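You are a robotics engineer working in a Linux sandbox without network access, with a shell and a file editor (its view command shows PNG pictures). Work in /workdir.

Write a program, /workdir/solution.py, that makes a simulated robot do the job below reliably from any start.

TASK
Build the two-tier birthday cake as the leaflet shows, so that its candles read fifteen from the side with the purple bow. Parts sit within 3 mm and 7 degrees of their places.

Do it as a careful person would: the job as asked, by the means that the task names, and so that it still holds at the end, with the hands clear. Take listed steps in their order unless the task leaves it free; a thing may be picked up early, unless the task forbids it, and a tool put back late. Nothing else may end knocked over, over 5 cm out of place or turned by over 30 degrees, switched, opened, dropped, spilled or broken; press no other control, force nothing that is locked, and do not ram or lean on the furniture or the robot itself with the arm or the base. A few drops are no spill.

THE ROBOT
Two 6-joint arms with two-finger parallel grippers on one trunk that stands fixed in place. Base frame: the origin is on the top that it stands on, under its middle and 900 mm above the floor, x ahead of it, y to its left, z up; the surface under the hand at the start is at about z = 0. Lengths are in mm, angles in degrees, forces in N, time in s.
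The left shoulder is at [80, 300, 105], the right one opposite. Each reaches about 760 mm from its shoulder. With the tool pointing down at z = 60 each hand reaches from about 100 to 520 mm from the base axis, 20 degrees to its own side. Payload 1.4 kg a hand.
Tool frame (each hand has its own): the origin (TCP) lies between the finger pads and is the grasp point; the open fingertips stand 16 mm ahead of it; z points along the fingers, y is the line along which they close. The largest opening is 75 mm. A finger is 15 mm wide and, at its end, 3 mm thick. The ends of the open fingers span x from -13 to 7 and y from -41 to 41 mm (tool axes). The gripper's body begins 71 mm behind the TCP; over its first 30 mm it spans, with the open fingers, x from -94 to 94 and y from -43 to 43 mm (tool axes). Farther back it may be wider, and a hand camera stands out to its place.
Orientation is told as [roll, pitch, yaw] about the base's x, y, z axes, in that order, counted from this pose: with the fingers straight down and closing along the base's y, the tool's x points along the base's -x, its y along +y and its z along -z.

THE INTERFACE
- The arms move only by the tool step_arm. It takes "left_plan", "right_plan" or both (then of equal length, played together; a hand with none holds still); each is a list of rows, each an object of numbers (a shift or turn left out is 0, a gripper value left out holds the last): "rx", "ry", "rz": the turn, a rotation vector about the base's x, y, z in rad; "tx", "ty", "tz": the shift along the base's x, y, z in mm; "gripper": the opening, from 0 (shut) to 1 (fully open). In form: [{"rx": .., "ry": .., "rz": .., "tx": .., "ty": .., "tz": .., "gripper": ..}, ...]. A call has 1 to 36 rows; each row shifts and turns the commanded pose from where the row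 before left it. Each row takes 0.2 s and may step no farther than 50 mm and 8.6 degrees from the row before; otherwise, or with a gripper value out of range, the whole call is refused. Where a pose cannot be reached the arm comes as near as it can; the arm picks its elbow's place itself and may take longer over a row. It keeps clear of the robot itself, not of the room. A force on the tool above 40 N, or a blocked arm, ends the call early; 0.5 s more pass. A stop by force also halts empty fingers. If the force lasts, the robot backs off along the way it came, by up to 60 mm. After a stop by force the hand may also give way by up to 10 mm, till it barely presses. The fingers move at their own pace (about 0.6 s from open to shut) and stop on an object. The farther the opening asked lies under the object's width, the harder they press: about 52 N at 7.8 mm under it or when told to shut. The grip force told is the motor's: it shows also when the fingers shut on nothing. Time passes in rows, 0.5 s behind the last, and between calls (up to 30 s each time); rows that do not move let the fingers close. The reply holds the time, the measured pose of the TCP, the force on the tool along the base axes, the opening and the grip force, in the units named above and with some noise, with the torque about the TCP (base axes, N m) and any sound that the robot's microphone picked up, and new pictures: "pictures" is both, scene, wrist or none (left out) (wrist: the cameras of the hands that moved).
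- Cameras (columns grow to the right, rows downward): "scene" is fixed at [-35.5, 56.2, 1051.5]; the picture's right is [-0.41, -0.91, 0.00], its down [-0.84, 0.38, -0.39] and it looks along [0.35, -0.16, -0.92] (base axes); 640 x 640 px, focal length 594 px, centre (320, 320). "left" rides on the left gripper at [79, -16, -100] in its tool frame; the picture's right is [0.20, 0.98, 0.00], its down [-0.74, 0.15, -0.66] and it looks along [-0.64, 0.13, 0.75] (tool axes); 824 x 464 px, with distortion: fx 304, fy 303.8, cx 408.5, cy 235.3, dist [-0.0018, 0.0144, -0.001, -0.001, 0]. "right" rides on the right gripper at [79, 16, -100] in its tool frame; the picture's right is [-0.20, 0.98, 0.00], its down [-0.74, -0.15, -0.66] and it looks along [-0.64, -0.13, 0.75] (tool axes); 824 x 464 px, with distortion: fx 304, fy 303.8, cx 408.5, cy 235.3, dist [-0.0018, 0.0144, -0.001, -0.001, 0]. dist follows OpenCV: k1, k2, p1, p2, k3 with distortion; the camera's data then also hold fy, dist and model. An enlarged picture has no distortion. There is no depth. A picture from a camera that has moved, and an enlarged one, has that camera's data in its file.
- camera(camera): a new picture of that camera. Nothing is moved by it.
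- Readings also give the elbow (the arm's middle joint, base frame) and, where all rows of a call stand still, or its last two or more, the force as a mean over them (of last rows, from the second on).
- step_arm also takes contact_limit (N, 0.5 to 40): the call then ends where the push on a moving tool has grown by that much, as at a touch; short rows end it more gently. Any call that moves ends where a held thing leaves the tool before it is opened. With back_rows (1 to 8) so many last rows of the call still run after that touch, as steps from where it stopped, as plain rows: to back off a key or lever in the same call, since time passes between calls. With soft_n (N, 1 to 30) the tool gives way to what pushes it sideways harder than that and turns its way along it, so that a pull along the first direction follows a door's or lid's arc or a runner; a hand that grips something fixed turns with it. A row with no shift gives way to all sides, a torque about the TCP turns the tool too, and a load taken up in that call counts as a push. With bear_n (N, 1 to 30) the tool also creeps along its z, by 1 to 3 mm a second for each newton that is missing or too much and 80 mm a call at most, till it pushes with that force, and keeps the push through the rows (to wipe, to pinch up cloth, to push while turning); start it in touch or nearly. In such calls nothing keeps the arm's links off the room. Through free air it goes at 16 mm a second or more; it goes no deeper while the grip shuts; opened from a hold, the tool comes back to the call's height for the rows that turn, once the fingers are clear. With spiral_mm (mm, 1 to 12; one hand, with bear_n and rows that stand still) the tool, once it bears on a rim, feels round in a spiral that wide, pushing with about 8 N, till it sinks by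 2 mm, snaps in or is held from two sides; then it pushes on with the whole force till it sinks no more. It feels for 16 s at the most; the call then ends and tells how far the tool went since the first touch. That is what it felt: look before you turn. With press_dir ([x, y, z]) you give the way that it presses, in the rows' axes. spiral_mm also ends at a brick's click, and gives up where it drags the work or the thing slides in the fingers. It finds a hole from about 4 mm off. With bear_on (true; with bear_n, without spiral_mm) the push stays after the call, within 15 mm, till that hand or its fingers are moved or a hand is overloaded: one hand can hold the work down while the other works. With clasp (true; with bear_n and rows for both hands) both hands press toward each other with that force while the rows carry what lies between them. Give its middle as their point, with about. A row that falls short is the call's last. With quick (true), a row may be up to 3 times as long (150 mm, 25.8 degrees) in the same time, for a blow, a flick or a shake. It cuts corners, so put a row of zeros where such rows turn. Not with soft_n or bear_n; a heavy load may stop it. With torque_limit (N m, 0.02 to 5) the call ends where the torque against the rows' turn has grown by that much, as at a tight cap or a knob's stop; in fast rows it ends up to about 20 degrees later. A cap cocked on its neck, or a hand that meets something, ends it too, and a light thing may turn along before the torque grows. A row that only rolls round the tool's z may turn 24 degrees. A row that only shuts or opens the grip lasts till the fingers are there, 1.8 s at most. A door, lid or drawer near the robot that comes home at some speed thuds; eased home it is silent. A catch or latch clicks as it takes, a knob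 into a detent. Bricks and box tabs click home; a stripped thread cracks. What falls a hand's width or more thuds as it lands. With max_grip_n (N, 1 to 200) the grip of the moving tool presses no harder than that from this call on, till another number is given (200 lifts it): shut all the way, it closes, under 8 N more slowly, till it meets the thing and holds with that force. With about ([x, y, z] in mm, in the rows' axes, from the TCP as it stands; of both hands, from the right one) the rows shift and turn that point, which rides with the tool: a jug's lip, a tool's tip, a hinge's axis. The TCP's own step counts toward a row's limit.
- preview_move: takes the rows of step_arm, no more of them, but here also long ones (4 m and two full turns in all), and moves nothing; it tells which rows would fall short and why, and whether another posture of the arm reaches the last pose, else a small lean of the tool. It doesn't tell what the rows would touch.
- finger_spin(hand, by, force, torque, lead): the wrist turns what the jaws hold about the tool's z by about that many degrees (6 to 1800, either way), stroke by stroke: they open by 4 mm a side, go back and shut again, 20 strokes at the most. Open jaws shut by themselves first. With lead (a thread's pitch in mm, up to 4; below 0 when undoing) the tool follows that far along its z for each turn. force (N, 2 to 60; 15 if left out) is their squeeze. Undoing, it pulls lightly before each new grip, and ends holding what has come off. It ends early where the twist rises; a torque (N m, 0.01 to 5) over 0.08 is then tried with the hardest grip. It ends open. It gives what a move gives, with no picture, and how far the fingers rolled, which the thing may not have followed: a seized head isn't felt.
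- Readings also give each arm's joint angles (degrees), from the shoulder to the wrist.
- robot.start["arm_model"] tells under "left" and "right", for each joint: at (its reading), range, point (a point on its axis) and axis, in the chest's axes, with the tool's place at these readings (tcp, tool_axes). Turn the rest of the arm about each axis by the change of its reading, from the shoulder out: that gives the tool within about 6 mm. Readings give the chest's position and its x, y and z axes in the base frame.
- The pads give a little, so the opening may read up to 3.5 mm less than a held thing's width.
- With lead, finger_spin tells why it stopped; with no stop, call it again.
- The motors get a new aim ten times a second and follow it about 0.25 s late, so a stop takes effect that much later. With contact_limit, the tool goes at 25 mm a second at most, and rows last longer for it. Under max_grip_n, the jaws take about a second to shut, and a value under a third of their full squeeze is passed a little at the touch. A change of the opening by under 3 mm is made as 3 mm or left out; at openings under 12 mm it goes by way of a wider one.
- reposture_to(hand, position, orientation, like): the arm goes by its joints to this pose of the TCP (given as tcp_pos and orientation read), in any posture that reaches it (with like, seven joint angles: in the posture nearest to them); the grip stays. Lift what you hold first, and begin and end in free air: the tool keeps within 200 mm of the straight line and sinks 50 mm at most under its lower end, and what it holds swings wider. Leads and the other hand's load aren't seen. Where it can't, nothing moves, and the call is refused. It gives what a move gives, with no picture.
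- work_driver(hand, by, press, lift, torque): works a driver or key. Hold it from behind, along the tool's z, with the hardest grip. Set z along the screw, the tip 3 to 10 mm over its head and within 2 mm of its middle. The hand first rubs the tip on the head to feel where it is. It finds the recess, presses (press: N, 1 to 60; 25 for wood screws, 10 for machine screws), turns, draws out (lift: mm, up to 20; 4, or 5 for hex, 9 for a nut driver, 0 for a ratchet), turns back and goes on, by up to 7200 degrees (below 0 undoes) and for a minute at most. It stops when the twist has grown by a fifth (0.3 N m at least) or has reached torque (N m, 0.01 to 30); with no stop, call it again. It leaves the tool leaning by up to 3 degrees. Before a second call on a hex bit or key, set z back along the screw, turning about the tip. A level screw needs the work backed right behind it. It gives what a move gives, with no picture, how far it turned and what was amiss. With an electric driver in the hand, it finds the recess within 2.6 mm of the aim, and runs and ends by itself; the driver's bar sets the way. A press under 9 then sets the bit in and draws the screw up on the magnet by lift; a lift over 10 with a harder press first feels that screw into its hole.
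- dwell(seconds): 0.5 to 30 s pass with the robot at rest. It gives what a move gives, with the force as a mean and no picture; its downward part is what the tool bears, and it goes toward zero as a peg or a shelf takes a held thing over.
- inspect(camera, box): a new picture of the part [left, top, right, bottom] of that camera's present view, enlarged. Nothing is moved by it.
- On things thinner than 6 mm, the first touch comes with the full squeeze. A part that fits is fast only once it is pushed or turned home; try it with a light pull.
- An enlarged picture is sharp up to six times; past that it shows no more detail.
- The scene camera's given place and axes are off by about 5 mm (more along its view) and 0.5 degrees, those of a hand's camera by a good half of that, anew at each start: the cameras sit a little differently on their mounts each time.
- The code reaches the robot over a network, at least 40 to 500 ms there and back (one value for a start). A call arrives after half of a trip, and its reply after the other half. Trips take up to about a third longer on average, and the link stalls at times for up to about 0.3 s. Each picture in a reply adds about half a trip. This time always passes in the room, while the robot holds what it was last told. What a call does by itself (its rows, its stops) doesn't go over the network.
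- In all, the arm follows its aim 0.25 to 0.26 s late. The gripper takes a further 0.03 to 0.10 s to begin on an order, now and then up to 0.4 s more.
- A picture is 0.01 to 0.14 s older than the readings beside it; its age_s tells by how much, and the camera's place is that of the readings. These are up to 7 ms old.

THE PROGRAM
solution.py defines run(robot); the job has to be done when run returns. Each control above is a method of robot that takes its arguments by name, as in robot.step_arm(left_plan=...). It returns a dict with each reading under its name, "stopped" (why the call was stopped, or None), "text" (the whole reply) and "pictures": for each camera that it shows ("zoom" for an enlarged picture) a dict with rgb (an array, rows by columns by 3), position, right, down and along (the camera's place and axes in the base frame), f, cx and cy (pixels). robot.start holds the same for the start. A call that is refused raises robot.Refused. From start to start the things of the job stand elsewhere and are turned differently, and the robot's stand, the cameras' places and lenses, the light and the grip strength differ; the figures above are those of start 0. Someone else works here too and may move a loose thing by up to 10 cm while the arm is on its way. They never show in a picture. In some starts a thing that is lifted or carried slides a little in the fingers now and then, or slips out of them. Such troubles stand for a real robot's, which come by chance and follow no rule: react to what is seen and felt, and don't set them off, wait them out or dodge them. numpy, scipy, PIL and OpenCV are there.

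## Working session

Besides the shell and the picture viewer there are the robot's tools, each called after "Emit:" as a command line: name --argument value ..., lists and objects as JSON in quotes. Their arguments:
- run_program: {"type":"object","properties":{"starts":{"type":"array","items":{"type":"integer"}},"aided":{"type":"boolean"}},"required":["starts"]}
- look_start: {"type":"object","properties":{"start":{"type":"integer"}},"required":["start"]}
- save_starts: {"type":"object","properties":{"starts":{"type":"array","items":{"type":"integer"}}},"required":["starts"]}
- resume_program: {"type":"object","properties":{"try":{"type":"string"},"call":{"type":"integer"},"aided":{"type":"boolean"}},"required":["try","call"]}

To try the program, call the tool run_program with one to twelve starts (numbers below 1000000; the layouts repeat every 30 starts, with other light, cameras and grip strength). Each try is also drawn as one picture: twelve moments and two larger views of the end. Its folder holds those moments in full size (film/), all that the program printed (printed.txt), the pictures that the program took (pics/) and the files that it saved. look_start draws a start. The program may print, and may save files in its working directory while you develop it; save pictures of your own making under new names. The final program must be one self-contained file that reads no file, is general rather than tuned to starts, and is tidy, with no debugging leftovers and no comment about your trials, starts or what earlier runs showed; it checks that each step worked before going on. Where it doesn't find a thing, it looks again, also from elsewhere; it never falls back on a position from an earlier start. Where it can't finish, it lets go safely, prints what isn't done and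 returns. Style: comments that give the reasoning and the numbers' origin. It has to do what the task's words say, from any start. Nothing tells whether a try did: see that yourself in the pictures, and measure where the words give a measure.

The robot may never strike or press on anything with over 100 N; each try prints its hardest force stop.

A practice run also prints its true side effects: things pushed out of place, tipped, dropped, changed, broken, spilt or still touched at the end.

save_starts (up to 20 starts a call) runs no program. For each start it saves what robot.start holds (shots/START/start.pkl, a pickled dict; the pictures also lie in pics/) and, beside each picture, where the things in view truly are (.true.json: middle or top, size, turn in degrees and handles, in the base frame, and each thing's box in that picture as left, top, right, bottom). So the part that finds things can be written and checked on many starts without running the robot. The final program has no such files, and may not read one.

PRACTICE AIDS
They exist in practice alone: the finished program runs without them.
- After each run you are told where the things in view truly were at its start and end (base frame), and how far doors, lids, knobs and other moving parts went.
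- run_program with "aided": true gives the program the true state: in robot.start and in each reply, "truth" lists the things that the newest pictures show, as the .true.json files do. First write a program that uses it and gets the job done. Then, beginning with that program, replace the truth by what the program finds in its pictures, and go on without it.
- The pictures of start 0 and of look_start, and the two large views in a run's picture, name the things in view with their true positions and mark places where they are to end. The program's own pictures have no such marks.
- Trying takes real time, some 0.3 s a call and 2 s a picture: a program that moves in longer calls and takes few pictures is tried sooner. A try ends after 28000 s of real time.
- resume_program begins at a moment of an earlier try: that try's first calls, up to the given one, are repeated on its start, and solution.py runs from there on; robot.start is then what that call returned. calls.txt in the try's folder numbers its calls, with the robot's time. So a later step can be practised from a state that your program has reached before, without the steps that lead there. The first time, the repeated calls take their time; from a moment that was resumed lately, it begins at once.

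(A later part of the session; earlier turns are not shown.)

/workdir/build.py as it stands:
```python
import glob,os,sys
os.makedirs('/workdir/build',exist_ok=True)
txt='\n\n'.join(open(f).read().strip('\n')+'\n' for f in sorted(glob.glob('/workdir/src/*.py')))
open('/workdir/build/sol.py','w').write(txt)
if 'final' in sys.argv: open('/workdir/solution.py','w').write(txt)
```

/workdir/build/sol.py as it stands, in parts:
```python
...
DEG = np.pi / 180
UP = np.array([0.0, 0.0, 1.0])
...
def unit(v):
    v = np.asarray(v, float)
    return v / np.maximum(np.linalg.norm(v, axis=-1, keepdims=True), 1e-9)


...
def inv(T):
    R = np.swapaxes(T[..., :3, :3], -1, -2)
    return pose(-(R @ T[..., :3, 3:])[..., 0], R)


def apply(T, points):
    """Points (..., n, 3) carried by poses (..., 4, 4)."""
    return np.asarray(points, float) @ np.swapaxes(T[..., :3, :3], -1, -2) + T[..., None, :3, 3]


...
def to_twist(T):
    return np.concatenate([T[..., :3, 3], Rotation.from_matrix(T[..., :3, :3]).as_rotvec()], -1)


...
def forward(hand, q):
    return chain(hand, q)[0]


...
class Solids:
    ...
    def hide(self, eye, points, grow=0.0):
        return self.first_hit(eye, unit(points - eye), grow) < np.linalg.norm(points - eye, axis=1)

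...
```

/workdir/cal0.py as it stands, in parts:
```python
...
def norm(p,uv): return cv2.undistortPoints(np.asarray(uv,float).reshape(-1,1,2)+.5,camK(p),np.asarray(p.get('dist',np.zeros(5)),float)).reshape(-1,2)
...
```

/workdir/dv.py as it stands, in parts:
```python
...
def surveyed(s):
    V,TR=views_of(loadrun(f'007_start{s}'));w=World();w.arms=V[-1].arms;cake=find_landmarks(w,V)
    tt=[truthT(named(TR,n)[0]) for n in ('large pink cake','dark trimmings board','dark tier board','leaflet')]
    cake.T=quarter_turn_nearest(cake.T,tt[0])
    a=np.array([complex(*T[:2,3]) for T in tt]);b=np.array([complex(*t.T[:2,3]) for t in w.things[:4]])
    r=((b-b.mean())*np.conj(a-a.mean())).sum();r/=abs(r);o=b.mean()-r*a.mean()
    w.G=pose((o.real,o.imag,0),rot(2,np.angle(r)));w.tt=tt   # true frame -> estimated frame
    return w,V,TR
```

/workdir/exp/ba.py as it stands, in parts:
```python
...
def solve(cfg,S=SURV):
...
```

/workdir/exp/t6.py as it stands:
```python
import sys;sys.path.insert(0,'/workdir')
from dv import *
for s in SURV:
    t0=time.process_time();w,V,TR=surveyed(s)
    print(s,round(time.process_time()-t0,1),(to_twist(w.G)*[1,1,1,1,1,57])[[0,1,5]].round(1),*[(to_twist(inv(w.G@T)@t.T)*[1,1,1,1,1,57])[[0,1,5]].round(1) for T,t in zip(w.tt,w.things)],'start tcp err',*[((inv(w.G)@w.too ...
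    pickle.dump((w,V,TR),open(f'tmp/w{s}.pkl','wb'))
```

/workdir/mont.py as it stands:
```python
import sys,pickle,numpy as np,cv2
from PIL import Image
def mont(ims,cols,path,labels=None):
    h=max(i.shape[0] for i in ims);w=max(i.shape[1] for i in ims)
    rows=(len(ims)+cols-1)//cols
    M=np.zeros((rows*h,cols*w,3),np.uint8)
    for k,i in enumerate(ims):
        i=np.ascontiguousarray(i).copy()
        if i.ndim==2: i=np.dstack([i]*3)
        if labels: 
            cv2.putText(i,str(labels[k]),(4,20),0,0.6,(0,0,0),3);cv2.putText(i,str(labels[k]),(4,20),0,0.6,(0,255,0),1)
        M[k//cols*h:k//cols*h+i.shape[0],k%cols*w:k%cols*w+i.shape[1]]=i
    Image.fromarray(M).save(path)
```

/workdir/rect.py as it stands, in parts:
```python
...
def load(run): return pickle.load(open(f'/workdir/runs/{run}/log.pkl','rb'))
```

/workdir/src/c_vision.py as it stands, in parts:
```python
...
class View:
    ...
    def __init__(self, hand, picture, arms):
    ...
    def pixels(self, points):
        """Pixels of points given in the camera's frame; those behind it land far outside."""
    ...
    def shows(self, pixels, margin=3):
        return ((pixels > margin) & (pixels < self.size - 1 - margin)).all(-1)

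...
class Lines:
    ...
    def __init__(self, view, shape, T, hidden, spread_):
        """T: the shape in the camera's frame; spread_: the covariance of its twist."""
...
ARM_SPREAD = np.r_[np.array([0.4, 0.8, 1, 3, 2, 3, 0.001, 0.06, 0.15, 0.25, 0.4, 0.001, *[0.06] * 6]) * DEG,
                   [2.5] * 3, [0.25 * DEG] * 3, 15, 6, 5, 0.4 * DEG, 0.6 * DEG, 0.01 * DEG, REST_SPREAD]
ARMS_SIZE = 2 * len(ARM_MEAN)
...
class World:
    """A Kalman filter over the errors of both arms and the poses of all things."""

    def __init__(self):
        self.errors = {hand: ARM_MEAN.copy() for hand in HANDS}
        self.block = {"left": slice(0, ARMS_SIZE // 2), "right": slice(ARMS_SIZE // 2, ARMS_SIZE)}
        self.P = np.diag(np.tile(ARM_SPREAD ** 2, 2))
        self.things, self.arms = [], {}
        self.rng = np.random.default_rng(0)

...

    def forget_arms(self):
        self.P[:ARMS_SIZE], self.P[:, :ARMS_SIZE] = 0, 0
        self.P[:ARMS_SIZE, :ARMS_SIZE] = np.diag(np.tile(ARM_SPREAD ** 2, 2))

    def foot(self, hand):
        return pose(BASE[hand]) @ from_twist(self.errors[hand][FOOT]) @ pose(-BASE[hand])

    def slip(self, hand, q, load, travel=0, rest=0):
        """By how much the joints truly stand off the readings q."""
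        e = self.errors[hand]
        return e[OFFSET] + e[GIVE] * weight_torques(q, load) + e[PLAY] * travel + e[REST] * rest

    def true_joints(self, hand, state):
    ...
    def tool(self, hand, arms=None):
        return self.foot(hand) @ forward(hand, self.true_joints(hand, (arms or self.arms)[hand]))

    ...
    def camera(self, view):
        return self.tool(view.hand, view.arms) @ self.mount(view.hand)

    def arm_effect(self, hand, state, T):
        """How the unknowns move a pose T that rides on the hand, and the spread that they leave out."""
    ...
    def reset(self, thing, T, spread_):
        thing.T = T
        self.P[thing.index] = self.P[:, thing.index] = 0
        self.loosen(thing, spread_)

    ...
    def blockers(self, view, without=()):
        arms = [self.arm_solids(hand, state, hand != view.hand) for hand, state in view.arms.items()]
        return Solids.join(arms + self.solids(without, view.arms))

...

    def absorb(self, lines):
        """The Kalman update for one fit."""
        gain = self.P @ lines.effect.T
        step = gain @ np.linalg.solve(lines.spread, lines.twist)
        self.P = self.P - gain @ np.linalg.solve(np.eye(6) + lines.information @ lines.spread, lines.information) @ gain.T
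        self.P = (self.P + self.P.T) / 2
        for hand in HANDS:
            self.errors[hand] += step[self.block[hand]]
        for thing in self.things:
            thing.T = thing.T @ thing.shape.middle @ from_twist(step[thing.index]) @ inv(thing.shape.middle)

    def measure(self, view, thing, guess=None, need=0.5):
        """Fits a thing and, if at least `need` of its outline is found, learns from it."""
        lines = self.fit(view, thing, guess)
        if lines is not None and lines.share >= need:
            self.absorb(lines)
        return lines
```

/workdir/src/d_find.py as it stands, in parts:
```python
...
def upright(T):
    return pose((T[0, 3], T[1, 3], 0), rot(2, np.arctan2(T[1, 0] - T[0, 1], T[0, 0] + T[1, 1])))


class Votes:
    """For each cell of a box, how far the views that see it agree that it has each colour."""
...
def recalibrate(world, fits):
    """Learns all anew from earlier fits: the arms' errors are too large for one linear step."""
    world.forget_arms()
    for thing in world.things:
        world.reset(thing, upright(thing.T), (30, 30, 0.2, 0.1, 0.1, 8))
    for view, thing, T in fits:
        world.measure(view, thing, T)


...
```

```bash
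cd /workdir; rm -f tmp/a.png; python3 - <<'E'
s=open('src/c_vision.py').read()
s=s.replace('''    def forget_arms(self):
        self.P[:ARMS_SIZE], self.P[:, :ARMS_SIZE] = 0, 0
        self.P[:ARMS_SIZE, :ARMS_SIZE] = np.diag(np.tile(ARM_SPREAD ** 2, 2))
''','''    def forget_arms(self):
        """Keeps of the arms only that the fingertips lay within some 3 mm of their first readings."""
        self.P[:ARMS_SIZE], self.P[:, :ARMS_SIZE] = 0, 0
        self.P[:ARMS_SIZE, :ARMS_SIZE] = np.diag(np.tile(ARM_SPREAD ** 2, 2))
        for hand, state in self.first.items():
            T = self.tool(hand, self.first)
            effect, extra = self.arm_effect(hand, state, T)
            spread_, information = effect @ self.P @ effect.T + extra, np.diag([1 / 3 ** 2] * 3 + [0] * 3)
            miss = to_twist(inv(T) @ forward(hand, state.q))
            self.update(effect, spread_, information,
                        spread_ @ np.linalg.solve(np.eye(6) + information @ spread_, information @ miss))
''')
s=s.replace('''    def __init__(self):
        self.errors''','''    def __init__(self, arms):
        self.errors''').replace("self.things, self.arms = [], {}","self.things, self.first, self.arms = [], arms, arms")
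a=s.index('    def absorb');b=s.index('        self.P = (self.P + self.P.T)')
s=s[:a]+'''    def update(self, effect, spread_, information, twist):
        """The Kalman update for a relative pose that was found to be off by `twist`."""
        gain = self.P @ effect.T
        step = gain @ np.linalg.solve(spread_, twist)
        self.P = self.P - gain @ np.linalg.solve(np.eye(6) + information @ spread_, information) @ gain.T
'''+s[b:]
s=s.replace("self.absorb(lines)","self.update(lines.effect, lines.spread, lines.information, lines.twist)")
open('src/c_vision.py','w').write(s)
s=open('src/d_find.py').read()
s=s.replace('''    world.forget_arms()
    for thing in world.things:
        world.reset(thing, upright(thing.T), (30, 30, 0.2, 0.1, 0.1, 8))
''','''    for thing in world.things:
        world.reset(thing, upright(thing.T), (30, 30, 0.2, 0.1, 0.1, 8))
    world.forget_arms()
''')
open('src/d_find.py','w').write(s)
s=open('dv.py').read().replace("w=World();w.arms=V[-1].arms","w=World(V[0].arms);w.arms=V[-1].arms");open('dv.py','w').write(s)
E
python3 exp/t6.py | cut -c1-140
cat > exp/t7.py <<'E'
import sys;sys.path.insert(0,'/workdir')
from dv import *
ims=[]
for s in (0,1,5,18,20,24):
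    w,V,TR=pickle.load(open(f'tmp/w{s}.pkl','rb'));T=w.things[0].T
    a=np.arange(-135,225,.5)*DEG;z=np.arange(80,0,-.87);N=np.stack(np.broadcast_arrays(np.cos(a),np.sin(a),0*z[:,None]),-1);X=apply(T,N*101+z[:,None,None]*UP);N=N@T[:3,:3].T
    best=np.zeros(X.shape[:2]);im=np.zeros(X.shape,np.uint8)
    for v in V:
        C=w.camera(v);u=v.pixels(apply(inv(C),X));d=C[:3,3]-X;q=(unit(d)*N).sum(-1)/np.linalg.norm(d,axis=-1)*v.shows(u)*~w.blockers(v,[w.things[0]]).hide(C[:3,3],X.reshape(-1,3)).reshape(best.shape)
        m=q>best;im[m]=cv2.remap(v.rgb,u.astype(np.float32),None,1)[m];best[m]=q[m]
    ims.append(im)
A=np.vstack(ims);ims=[]
for s in (0,24,12):
    w,V,TR=pickle.load(open(f'tmp/w{s}.pkl','rb'));t0=time.process_time()
    vo=Votes(w,V,['white','red','yellow','gold','purple','pink'],(60,-660,5),(740,600,110),5);print(time.process_time()-t0)
    m={c:v.max(2) for c,v in vo.share.items()}
    im=np.clip(sum(m[c][...,None]*k for c,k in (('white',(1,1,1)),('red',(1,0,0)),('yellow',(0,1,0)),('gold',(0,0,.7)),('purple',(1,0,1))))*255,0,255).astype(np.uint8)
    ims.append(cv2.resize(im[::-1,::-1],None,fx=2,fy=2,interpolation=0))
B=np.vstack(ims);mont([A,B],2,'tmp/a.png')
E
python3 exp/t7.py
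```

```text
0 3.4 [-0.  -0.6  0.1] [ 0.   0.6 -0. ] [-0.2 -0.3  0.1] [ 0.1 -0.   0.4] [ 0.1 -0.3 -0. ] start tcp err [ 0.  0. -1.] [-0. -0. -1.]
1 3.0 [ 0.2 -0.2  0.1] [0.  0.6 0.2] [-0.2 -0.3  0. ] [0.3 0.1 0.1] [-0.1 -0.4 -0. ] start tcp err [-0.  0. -0.] [-0. -1.  1.]
32 3.3 [0.3 0.  0.1] [-0.2  0.4 -0.1] [-0.1 -0.4  0. ] [ 0.5  0.3 -0. ] [-0.1 -0.4  0.1] start tcp err [ 1. -1. -2.] [-2.  0.  0.]
5 2.7 [ 0.1  0.9 -0.1] [-0.8 -0.6 -0.3] [ 0.2 -0.   0.2] [ 0.7 -0.  -0.1] [-0.1 -0.6  0.5] start tcp err [-1. -0.  1.] [ 1.  0. -4.]
6 2.9 [ 0.9  0.3 -0.1] [-0.1 -0.2 -0. ] [-0.4 -0.4  0.1] [-0.1  0.9  0.1] [ 0.6 -0.3 -0. ] start tcp err [-1.  1.  1.] [-1. -1.  0.]
9 2.9 [ 0.4  1.4 -0.1] [0.1 0.1 0.2] [-0.4 -0.4  0.1] [ 0.2  0.7 -0.3] [ 0.1 -0.4 -0.4] start tcp err [ 0. -1. -0.] [-1. -1.  1.]
10 2.9 [ 0.2  0.2 -0.1] [-0.5  0.7  0.2] [-0.  -0.6  0.1] [ 0.6  0.3 -0.3] [-0.1 -0.4  0.1] start tcp err [-0. -0. -1.] [-0.  1. -2.]
11 2.7 [ 0.1  1.1 -0.1] [0.  0.6 0.1] [-0.3 -0.7  0.5] [0.2 0.4 0.1] [ 0.1 -0.3 -0.5] start tcp err [1. 0. 1.] [-1. -1. -1.]
12 2.7 [ 0.3 -0.7 -0. ] [0.3 0.2 0.3] [-0.2 -0.4 -0. ] [-0.   0.2  0.1] [-0.1 -0.   0. ] start tcp err [0. 1. 1.] [-1.  0. -1.]
18 3.0 [-0.2  0.8 -0. ] [ 0.2 -0.7  0.4] [ 0.1 -0.3  0.2] [ 0.2  0.7 -0.3] [ 0.5 -0.1  0.2] start tcp err [ 0. -1. -1.] [-0. -0. -0.]
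20 2.7 [ 1.2  0.5 -0.1] [ 0.6 -0.2 -0.2] [ 0.2 -0.2  0.3] [0.5 0.3 0.3] [-0.  -0.2 -0. ] start tcp err [-2.  1. -1.] [-0. -1. -2.]
24 2.8 [ 0.2 -1.5  0. ] [-0.3  0.3  0.3] [-0.1 -0.5  0.1] [ 0.2  0.3 -0. ] [ 0.2 -0.1  0.3] start tcp err [-0.  2.  2.] [-0.  1. -5.]
3.4502827400000005
3.0768162439999998
2.77378944
```

View /workdir/tmp/a.png

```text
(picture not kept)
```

```bash
cd /workdir; wc -l src/*.py; cat src/d_find.py | sed -n 50,125p
```

```text
  176 src/a_geo.py
  205 src/b_shapes.py
  422 src/c_vision.py
  136 src/d_find.py
  939 total

class Votes:
    """For each cell of a box, how far the views that see it agree that it has each colour."""

    def __init__(self, world, views, colours, low, high, cell, without=()):
        self.low, self.cell = np.array(low, float), cell
        axes = [np.arange(a, b + 0.01, cell, dtype=np.float32) for a, b in zip(low, high)]
        shape = tuple(len(a) for a in axes)
        cells = np.stack(np.meshgrid(*axes, indexing="ij"), -1).reshape(shape[0], -1, 3)
        sums, self.seen = {c: np.zeros(cells.shape[:2], np.float32) for c in colours}, np.zeros(cells.shape[:2], np.float32)
        for view in views:
            camera = world.camera(view)
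            # The known solids' depth, for every sixth pixel.
            coarse = np.stack(np.meshgrid(*(np.arange(0, n + 5, 6) for n in view.size)), -1)
            depth = world.blockers(view, without).first_hit(camera[:3, 3], unit(view.rays(coarse)) @ camera[:3, :3].T, 1)
            depth = np.minimum(depth, 5000).reshape(coarse.shape[:2]).astype(np.float32)
            local = (cells - camera[:3, 3].astype(np.float32)) @ camera[:3, :3].astype(np.float32)
            pixels = view.pixels(local).astype(np.float32)
            distance = np.sqrt(np.einsum("ijk,ijk->ij", local, local))
            free = distance < cv2.remap(depth, pixels / 6, None, cv2.INTER_NEAREST) + 6
            weight = free * view.shows(pixels) * np.minimum(1, 450 / distance)
            self.seen += weight
            rgb = view.rgb / view.cast
            for colour in colours:
                sums[colour] += weight * cv2.remap(likeness(rgb, colour), pixels, None, cv2.INTER_LINEAR)
        # Half a doubting view is added, so that a cell seen once cannot win outright.
        self.share = {c: (sums[c] / (self.seen + 0.5)).reshape(shape) for c in colours}
        self.seen = self.seen.reshape(shape)

    def at(self, colour, points):
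        index = np.moveaxis((points - self.low) / self.cell, -1, 0)
        return ndimage.map_coordinates(self.share[colour], index, order=1)


def find_flat(votes, colour, rim, xs, ys):
    """The level pose, facing the robot within 25 degrees, that has the colour just inside a rim."""
    inward = unit(rim.mean(0) - rim)
    best, steps = np.zeros(3), (xs, ys, np.arange(-25, 26, 5))
    for _ in range(2):
        tries = best + np.stack(np.meshgrid(*steps), -1).reshape(-1, 3)
        T = pose(tries * (1, 1, 0), rot(2, np.pi + tries[:, 2] * DEG))
        merit = (votes.at(colour, apply(T, rim + 14 * inward))
                 - votes.at(colour, apply(T, rim - 14 * inward))).mean(1)
        best, steps = tries[merit.argmax()], (np.arange(-12, 13, 3), np.arange(-12, 13, 3), np.arange(-5, 5.1, 1.25))
    return T[merit.argmax()], merit.max()


def recalibrate(world, fits):
    """Learns all anew from earlier fits: the arms' errors are too large for one linear step."""
    for thing in world.things:
        world.reset(thing, upright(thing.T), (30, 30, 0.2, 0.1, 0.1, 8))
    world.forget_arms()
    for view, thing, T in fits:
        world.measure(view, thing, T)


def find_landmarks(world, views):
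    """Finds the large cake, the boards and the leaflet and, from their looks, the arms' errors."""
    spotted = [(view, T) for view in views for T in [spot_big_cake(world, view)] if T is not None]
    if not spotted:
        return None
    places = np.array([(world.camera(view) @ T)[:3, 3] for view, T in spotted])
    view, T = spotted[np.linalg.norm(places - np.median(places, axis=0), axis=1).argmin()]
    cake = world.add(BIG_CAKE, upright(world.camera(view) @ T), ON_TABLE)
    expected = [world.seen_from(view, cake)[0] for view, _ in spotted]
    fits = [(view, cake, quarter_turn_nearest(T, near)) for (view, T), near in zip(spotted, expected)
            if np.linalg.norm(T[:3, 3] - near[:3, 3]) < 120]
    for _ in range(2):
        recalibrate(world, fits)

    votes = Votes(world, views, ["wood", "white"], (60, -700, 8), (800, 640, 280), 12)
    plank = border([(140, -130, 10), (140, 130, 10), (-140, 130, 10), (-140, -130, 10)], 30)
    searches = [(BOARDS[hand], "wood", plank, np.arange(160, 600, 15), SIDE[hand] * np.arange(60, 600, 15))
                for hand in HANDS]
    searches.append((LEAFLET, "white", border(PAGE, 45), np.arange(400, 700, 15), np.arange(-450, 250, 15)))
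    for shape, *search in searches:
```

```bash
cd /workdir && ls && wc -l src/*.py && cat src/a_geo.py src/b_shapes.py
```

```text
__pycache__
build
build.py
cal0.py
cal1.py
dv.py
exp
fitk.py
g0.py
kin0.py
mont.py
pics
rect.py
runs
shots
solution.py
src
start0
surv.py
tmp
tr.py
  176 src/a_geo.py
  205 src/b_shapes.py
  422 src/c_vision.py
  136 src/d_find.py
  939 total
"""Builds the two-tier birthday cake of the leaflet with two arms and their hand cameras.

Every thing has a shape model. One Kalman filter fits these models to their outlines in the
pictures and learns from the same fits how far the arms and cameras are off their readings.
A planner picks grips, hand-overs and paths that keep clear of all that was seen. Each part is
looked at before it is gripped, in the hand and in its place, and is fetched again if need be.

Lengths are in mm and angles in rad. A pose is a 4 x 4 matrix; a twist is (shift, turn).
"""
import itertools

import cv2
import numpy as np
from scipy import ndimage
from scipy.spatial import ConvexHull
from scipy.spatial.transform import Rotation

DEG = np.pi / 180
UP = np.array([0.0, 0.0, 1.0])
HANDS = ("left", "right")
SIDE = {"left": 1, "right": -1}
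OTHER = {"left": "right", "right": "left"}


# ---------------------------------------------------------------- poses

def unit(v):
    v = np.asarray(v, float)
    return v / np.maximum(np.linalg.norm(v, axis=-1, keepdims=True), 1e-9)


def cross(a, b):
    """np.cross for 3-vectors without its overhead, which would rule the outline fits."""
    return a[..., [1, 2, 0]] * b[..., [2, 0, 1]] - a[..., [2, 0, 1]] * b[..., [1, 2, 0]]


def rot(axis, angle):
    """Rotation matrices about axis 0, 1 or 2."""
    angle = np.asarray(angle, float)
    i, j = (axis + 1) % 3, (axis + 2) % 3
    R = np.zeros(angle.shape + (3, 3))
    R[..., axis, axis] = 1
    R[..., i, i] = R[..., j, j] = np.cos(angle)
    R[..., j, i] = np.sin(angle)
    R[..., i, j] = -R[..., j, i]
    return R


def pose(p=(0, 0, 0), R=np.eye(3)):
    p = np.asarray(p, float)
    T = np.zeros(np.broadcast_shapes(p.shape[:-1], R.shape[:-2]) + (4, 4))
    T[..., :3, :3], T[..., :3, 3], T[..., 3, 3] = R, p, 1
    return T


def inv(T):
    R = np.swapaxes(T[..., :3, :3], -1, -2)
    return pose(-(R @ T[..., :3, 3:])[..., 0], R)


def apply(T, points):
    """Points (..., n, 3) carried by poses (..., 4, 4)."""
    return np.asarray(points, float) @ np.swapaxes(T[..., :3, :3], -1, -2) + T[..., None, :3, 3]


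def shifted(T, shift):
    return pose(shift) @ T


def from_twist(twist):
    return pose(twist[..., :3], Rotation.from_rotvec(twist[..., 3:]).as_matrix())


def to_twist(T):
    return np.concatenate([T[..., :3, 3], Rotation.from_matrix(T[..., :3, :3]).as_rotvec()], -1)


def frame(z, y):
    """Rotations with this z axis and with their y axis as near to y as may be."""
    z = unit(z)
    x = unit(cross(np.asarray(y, float), z))
    return np.stack(np.broadcast_arrays(x, cross(z, x), z), -1)


def angle_between(a, b):
    return np.arccos(np.clip((unit(a) * unit(b)).sum(-1), -1, 1))


def spread(n):
    """n directions spread evenly over the sphere (a Fibonacci spiral)."""
    z = 1 - (2 * np.arange(n) + 1) / n
    a = np.arange(n) * np.pi * (3 - np.sqrt(5))
    return np.c_[np.sqrt(1 - z * z) * np.cos(a), np.sqrt(1 - z * z) * np.sin(a), z]


# ---------------------------------------------------------------- kinematics
# The chain of robot.start["arm_model"] in closed form. The joints are, for both arms alike:
# swing, shoulder, elbow, wrist pitch, wrist yaw, roll. The third reading is always 0.

BASE = {hand: np.array([60.0, 300.0 * SIDE[hand], 0.0]) for hand in HANDS}
SHOULDER_OUT, SHOULDER_UP, UPPER_ARM, WRIST_LINK = 20.0, 105.0, 264.0, 74.0
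FOREARM, FOREARM_BEND = np.hypot(245.0, 60.0), np.arctan2(60.0, 245.0)
WRIST_TO_TCP = np.array([44.1, 0.0, 166.0])
TOOL_DOWN = np.diag([-1.0, 1.0, -1.0])
JOINT_MIN = np.array([-145, -88, 16, -88, -88, -118]) * DEG
JOINT_MAX = np.array([145, 118, 175, 88, 88, 118]) * DEG

# The hand cameras' nominal poses in the tool frame, from the data sheet.
CAMERA = {hand: pose((78.6, -16.35 * s, -100), frame((-0.643, 0.1333 * s, 0.754), (-0.738, 0.153 * s, -0.657)))
          for hand, s in SIDE.items()}


def chain(hand, q):
    """The tool's pose and the places of shoulder, elbow, wrist pitch joint and wrist."""
    q = np.asarray(q, float)
    bend = q[..., 1] + q[..., 2] - FOREARM_BEND
    pitch = np.pi - q[..., 1] - q[..., 2] - q[..., 3]
    zero = np.zeros_like(pitch)
    out = np.stack([zero + SHOULDER_OUT, UPPER_ARM * np.sin(q[..., 1]), FOREARM * np.sin(bend),
                    WRIST_LINK * np.sin(pitch)], -1).cumsum(-1)
    high = np.stack([zero + SHOULDER_UP, UPPER_ARM * np.cos(q[..., 1]), FOREARM * np.cos(bend),
                     -WRIST_LINK * np.cos(pitch)], -1).cumsum(-1)
    points = BASE[hand] + np.stack([out * np.cos(q[..., :1]), out * np.sin(q[..., :1]), high], -1)
    R = rot(2, q[..., 0]) @ rot(1, -pitch) @ rot(0, q[..., 4]) @ rot(2, q[..., 5]) @ TOOL_DOWN
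    return pose(points[..., 3, :] + R @ WRIST_TO_TCP, R), points


def forward(hand, q):
    return chain(hand, q)[0]


def inverse(hand, T):
    """Joint angles for tool poses. Out of reach, the elbow comes out beyond its limit."""
    R = T[..., :3, :3]
    wrist = T[..., :3, 3] - R @ WRIST_TO_TCP - BASE[hand]
    swing = np.arctan2(wrist[..., 1], wrist[..., 0])
    M = rot(2, -swing) @ R @ TOOL_DOWN
    yaw = np.arcsin(np.clip(-M[..., 1, 2], -1, 1))
    roll = np.arctan2(M[..., 1, 0], M[..., 1, 1])
    pitch = np.arctan2(-M[..., 0, 2], M[..., 2, 2])
    out = np.hypot(wrist[..., 0], wrist[..., 1]) - SHOULDER_OUT - WRIST_LINK * np.sin(pitch)
    high = wrist[..., 2] - SHOULDER_UP + WRIST_LINK * np.cos(pitch)
    cosine = (out ** 2 + high ** 2 - UPPER_ARM ** 2 - FOREARM ** 2) / (2 * UPPER_ARM * FOREARM)
    fold = np.arccos(np.clip(cosine, -1, 1))
    shoulder = np.arctan2(out, high) - np.arctan2(FOREARM * np.sin(fold), UPPER_ARM + FOREARM * np.cos(fold))
    elbow = fold + FOREARM_BEND
    return np.stack([swing, shoulder, elbow, np.pi - pitch - shoulder - elbow, yaw, roll], -1)


def joint_twists(hand, q, T):
    """6 x 6: the twist, in the axes and about the origin of pose T, of a turn of each joint."""
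    tool, points = chain(hand, q)
    swing = rot(2, q[0])
    yaw_axis = (swing @ rot(1, q[1] + q[2] + q[3] - np.pi))[:, 0]
    axes = np.array([UP, swing[:, 1], swing[:, 1], swing[:, 1], yaw_axis, -tool[:3, 2]])
    through = np.vstack([BASE[hand], points, points[3]])
    return np.hstack([cross(axes, T[:3, 3] - through) @ T[:3, :3], axes @ T[:3, :3]]).T


def weight_torques(q, load):
    """Rough torques (N m) of the arm's weight and a load (kg) at the TCP, one for each joint.

    The masses are guesses for an arm of this size: the filter fits each joint's give to them.
    """
    tool, points = chain("left", q)
    middles = (points[..., :-1, :] + points[..., 1:, :]) / 2
    gripper = tool[..., :3, 3] - tool[..., :3, :3] @ np.array([39.0, 0.0, 106.0])
    centres = np.concatenate([middles, gripper[..., None, :], tool[..., None, :3, 3]], -2)
    masses = np.array([1.3, 1.0, 0.45, 0.9, load])
    swing = rot(2, q[..., 0])
    yaw_axis = (swing @ rot(1, q[..., 1] + q[..., 2] + q[..., 3] - np.pi))[..., 0]
    torques = np.zeros(q.shape)
    for k in range(4):
        moment = masses[k:] @ (centres[..., k:, :] - points[..., k:k + 1, :])
        torques[..., k + 1] = (cross(moment, -UP) * (yaw_axis if k == 3 else swing[..., 1])).sum(-1)
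    return torques * 9.81e-3
# ---------------------------------------------------------------- shapes
# All sizes were measured in enlarged pictures. A shape stands on its origin with z up; x is
# the front (the bow's side) and y is to the right of someone who looks at the front.

FACETS = 24


class Piece:
    """A convex solid. With a colour, its outline is looked for, to within `rough` mm."""

    def __init__(self, corners, colour=None, rough=0.15):
        self.corners, self.colour, self.rough = np.asarray(corners, float), colour, rough
        planes = ConvexHull(self.corners).equations
        planes = planes[np.unique(planes.round(4) + 0.0, axis=0, return_index=True)[1]]
        self.planes = np.resize(planes, (FACETS + 2, 4))
        self.centre = (self.corners.min(0) + self.corners.max(0)) / 2
        self.radius = np.linalg.norm(self.corners - self.centre, axis=1).max()


class Solids:
    """Convex solids in one frame, for tests of sight lines and of clearance."""

    def __init__(self, planes, centres, radii):
        self.planes, self.centres, self.radii = planes, centres, radii

    @classmethod
    def of(cls, pieces):
        return cls(*(np.array([getattr(p, key) for p in pieces]) for key in ("planes", "centre", "radius")))

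    @classmethod
    def join(cls, sets):
        return cls(*(np.concatenate([getattr(s, key) for s in sets]) for key in ("planes", "centres", "radii")))

    def at(self, T):
        normals = self.planes[..., :3] @ T[:3, :3].T
        offsets = self.planes[..., 3] - normals @ T[:3, 3]
        return Solids(np.concatenate([normals, offsets[..., None]], -1), apply(T, self.centres), self.radii)

    def first_hit(self, eye, rays, grow=0.0):
        """How far each unit ray goes from the eye till it meets a solid, grown by `grow`."""
        to_centre = self.centres - eye
        along = np.maximum(to_centre @ rays.T, 0)
        near = (to_centre ** 2).sum(1)[:, None] - along ** 2 < (self.radii[:, None] + max(grow, 0)) ** 2
        hit = np.full(len(rays), np.inf)
        for k in np.flatnonzero(near.any(1)):
            which = np.flatnonzero(near[k])
            normals = self.planes[k, :, :3]
            slope = normals @ rays[which].T + 1e-12
            meet = (grow - normals @ eye - self.planes[k, :, 3])[:, None] / slope
            enter = np.where(slope < 0, meet, 0).max(0, initial=0)
            leave = np.where(slope > 0, meet, np.inf).min(0)
            hit[which] = np.minimum(hit[which], np.where(enter < leave, enter, np.inf))
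        return hit

    def hide(self, eye, points, grow=0.0):
        return self.first_hit(eye, unit(points - eye), grow) < np.linalg.norm(points - eye, axis=1)

    def gap(self, points, radii, far=40.0):
        """The gap of each sphere (..., 3) to the nearest solid: a lower bound, `far` at most."""
        flat = points.reshape(-1, 3).astype(np.float32)
        radii = np.broadcast_to(radii, points.shape[:-1]).ravel().astype(np.float32)
        gaps = np.full(len(flat), far, np.float32)
        if len(flat):
            reach = radii.max() + far
            outside = np.maximum(np.maximum(flat.min(0) - self.centres, self.centres - flat.max(0)), 0)
            x, y, z = flat.T.copy()
            for k in np.flatnonzero(np.linalg.norm(outside, axis=1) < self.radii + reach):
                a, b, c = self.centres[k].astype(np.float32)
                apart = np.sqrt((x - a) ** 2 + (y - b) ** 2 + (z - c) ** 2) - np.float32(self.radii[k]) - radii
                which = np.flatnonzero(apart < gaps)
                planes = self.planes[k].astype(np.float32)
                flat_gap = (planes[:, :3] @ flat[which].T + planes[:, 3:]).max(0) - radii[which]
                gaps[which] = np.minimum(gaps[which], np.maximum(flat_gap, apart[which]))
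        return gaps.reshape(points.shape[:-1])


class Mark:
    """A flat curve, anticlockwise from its visible side, with `colour` round it or inside it."""

    def __init__(self, points, colour, hole=True, rough=0.15):
        self.points, self.colour, self.rough = np.asarray(points, float), colour, rough
        self.tangents = unit(np.roll(self.points, -1, 0) - np.roll(self.points, 1, 0))
        self.normal = unit(cross(self.points - self.points.mean(0), self.tangents).sum(0))
        self.outward = cross(self.tangents, self.normal) * (-1 if hole else 1)


class Shape:
    def __init__(self, name, pieces, marks=(), round_=False):
        self.name, self.pieces, self.marks, self.round = name, pieces, marks, round_
        self.solids = Solids.of(pieces)
        corners = np.vstack([p.corners for p in pieces])
        self.corners = corners[ConvexHull(corners).vertices]
        self.middle = pose((0, 0, corners[:, 2].max() / 2))
        self.radius = np.linalg.norm(corners - self.middle[:3, 3], axis=1).max()


def circle(radius, z, x=0.0, y=0.0, n=FACETS):
    a = 2 * np.pi * np.arange(n) / n
    return np.c_[x + radius * np.cos(a), y + radius * np.sin(a), np.full(n, z)]


def lathe(profile, colour=None, x=0.0, y=0.0, rough=0.15):
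    """A stack of cones through (z, radius) pairs; 1.004 makes the facets straddle the circle."""
    return [Piece(np.vstack([circle(1.004 * r0, z0, x, y), circle(1.004 * r1, z1, x, y)]), colour, rough)
            for (z0, r0), (z1, r1) in zip(profile, profile[1:]) if z1 > z0]


def box(xs, ys, zs, colour=None, rough=0.15):
    return [Piece(list(itertools.product(xs, ys, zs)), colour, rough)]


def stroke(path):
    """A candle's digit: lines 8 mm wide through (y, z above the digit's foot), 12 mm deep."""
    pieces = []
    for a, b in zip(np.array(path, float), np.array(path[1:], float)):
        turn = np.arctan2(b[1] - a[1], b[0] - a[0]) + np.linspace(-90, 90, 6) * DEG
        cap = 4.1 * np.c_[np.cos(turn), np.sin(turn)]
        pieces.append(Piece([(x, y, z + CANDLE_PEG) for y, z in np.vstack([b + cap, a - cap]) for x in (-6, 6)],
                            "purple", 0.3))
    return pieces


def border(corners, step):
    corners = np.array(corners, float)
    return np.vstack([np.linspace(a, b, int(np.linalg.norm(b - a) / step) + 2)[1:-1]
                      for a, b in zip(corners, np.roll(corners, -1, 0))])


def slot(x, y, z):
    side = np.linspace(-4, 4, 7)
    edge = [(2.25, s) for s in side] + [(1, 5.5), (0, 5.5), (-1, 5.5)]
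    return np.array([(x + k * a, y + k * b, z) for k in (1, -1) for a, b in edge])


BIG_TOP, SMALL_TOP, SMALL_PEG, CANDLE_PEG = 80.0, 62.0, 8.0, 18.0
PILLAR_HOLES = [(31.9 * a, 31.9 * b) for a in (1, -1) for b in (1, -1)]
ROSE_HOLES = {"yellow rose": [(78.8, 0.0), (-78.8, 0.0)], "red rose": [(0.0, 78.8), (0.0, -78.8)]}
SLOTS = {"candle 1": (28.0, -16.0), "candle 5": (28.0, 16.0)}

BIG_CAKE = Shape("large cake", lathe([(0, 120), (3, 120), (3, 106), (12, 106), (12, 101), (BIG_TOP, 101)]), [
    *(Mark(circle(8, BIG_TOP, x, y), "icing", rough=0.5) for x, y in PILLAR_HOLES),
    *(Mark(circle(4, BIG_TOP, x, y, 12), "icing", rough=0.5) for holes in ROSE_HOLES.values() for x, y in holes),
    Mark(circle(119.8, 3.5, n=120), "gold", False, 0.7)])
PILLAR = Shape("pillar", lathe([(0, 3.5), (7, 7), (32, 7), (32, 12), (37, 12), (42, 9), (80, 9), (85, 12), (94, 12)],
                               "white"), round_=True)
ROSES = {name: Shape(name, lathe([(0, 1), (5, 2.75), (24, 2.75)], "green")
                     + lathe([(23, 6), (30, 15), (40, 15), (48, 7)], name.split()[0], rough=1.0), round_=True)
         for name in ROSE_HOLES}
SMALL_CAKE = Shape("small cake", [
    *(p for x, y in PILLAR_HOLES for p in lathe([(0, 3), (SMALL_PEG, 4.5)], None, x, y)),
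    *lathe([(SMALL_PEG, 74), (12, 74), (12, 62), (20, 62), (20, 57), (SMALL_TOP, 57)]),
    *lathe([(SMALL_TOP, 6), (99, 6), (102, 4.5)], "white")],
    [Mark(slot(x, y, SMALL_TOP), "icing") for x, y in SLOTS.values()])
CROWN = Shape("crown", lathe([(0, 10), (42, 10), (50, 16), (56, 16), (62, 17)], "gold") + lathe([(62, 17), (70, 19)]),
              round_=True)
BLADE = box((-1.8, 1.8), (-5, 5), (0, CANDLE_PEG))
CANDLES = {
    "candle 1": Shape("candle 1", BLADE + stroke([(-7.4, 4), (7.4, 4)]) + stroke([(0.6, 4), (0.6, 42.2), (-8.2, 34.3)])),
    "candle 5": Shape("candle 5", BLADE + stroke([(8, 42.2), (-6, 42.2), (-6.7, 25.6), (-1, 27.4), (6, 24.7), (9.3, 16),
                                                 (6.5, 7.4), (-0.5, 4), (-5.5, 5.5), (-9.2, 9)]))}

PLANK = box((-139.3, 139.3), (-129.3, 129.3), (0, 9), "wood", 0.7)
RAIL_HOLES = (-93, -31, 31, 93)
BOARDS = {
    "left": Shape("trimmings board",
                  PLANK + box((-78, -42), (-120, 120), (9, 44)) + box((42, 78), (-120, 120), (9, 36)),
                  [Mark(circle(r, z, x, y, n), "wood", rough=0.3)
                   for x, z, r, n in ((-60, 43.5, 7.6, 20), (60, 35.4, 3.3, 12)) for y in RAIL_HOLES]),
    "right": Shape("tier board", PLANK + box((83, 117), (-112, 17), (10, 30)) + lathe([(10, 5), (30, 5)], None, 100, 85)
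                   + box((-105, 15), (-80, 40), (10, 22)))}
PAGE = [(96, -210, 3), (96, 210, 3), (-54, 210, 265), (-54, -210, 265)]
LEAFLET = Shape("leaflet", [Piece(PAGE + [(-97, y, 0) for y in (-210, 210)])],
                [Mark(border(PAGE, 9), "white", False, 1.5)])
BOTTLE = Shape("bottle", lathe([(0, 33), (165, 33), (212, 15)]), round_=True)
BOTTLE_CAP = Shape("bottle cap", lathe([(0, 16), (14, 16)], "white"), round_=True)


def finger_part(*sections):
    """From sections (z, least x, greatest x, thickness); y counts from the finger's inner face."""
    return Piece([(x, y, z) for z, x0, x1, thick in sections for x in (x0, x1) for y in (0, thick)])


FINGER_SECTIONS = [(16, -1, 5, 2.5), (4, -12, 7, 5.5), (-28, -40, 8, 15), (-42, -62, 8, 30), (-64, -62, 8, 30)]
FINGER = [finger_part(*FINGER_SECTIONS[:3]), finger_part(*FINGER_SECTIONS[2:]),
          finger_part((-42, -62, -60, 30), (-48, -97, -60, 20), (-60, -97, -60, 20))]
FINGERS = {s: Solids.of([Piece(p.corners * (1, s, 1)) for p in FINGER]) for s in (1, -1)}
PALM = Solids.of(box((-95, 6), (-47, 47), (-84, -54)) + lathe([(-195, 30), (-80, 30)], None, -44))
LENS = {hand: Solids.of(box((72, 102), (-18 * s - 14, -18 * s + 14), (-126, -96))
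                        + box((-20, 80), (-20 * s, 6 * s), (-120, -106))) for hand, s in SIDE.items()}
LINK = {length: Solids.of(lathe([(-35, 38), (length + 35, 38)])) for length in (UPPER_ARM, FOREARM, WRIST_LINK)}


def gripper_solids(hand, width, with_camera=True):
    sets = [FINGERS[s].at(pose((0, s * width / 2, 0))) for s in (1, -1)] + [PALM]
    return Solids.join(sets + [LENS[hand]] * with_camera)


def arm_solids(hand, q, width, with_camera=True):
    tool, points = chain(hand, q)
    across = rot(2, q[0])[:, 1]
    sets = [gripper_solids(hand, width, with_camera).at(tool)]
    sets += [link.at(pose(a, frame(b - a, across))) for link, a, b in zip(LINK.values(), points, points[1:])]
    outward = cross(points[2] - points[3], across)
    sets.append(LINK[WRIST_LINK].at(pose(points[3] - unit(outward) * 10, frame(-outward, across))))
    return Solids.join(sets)
```

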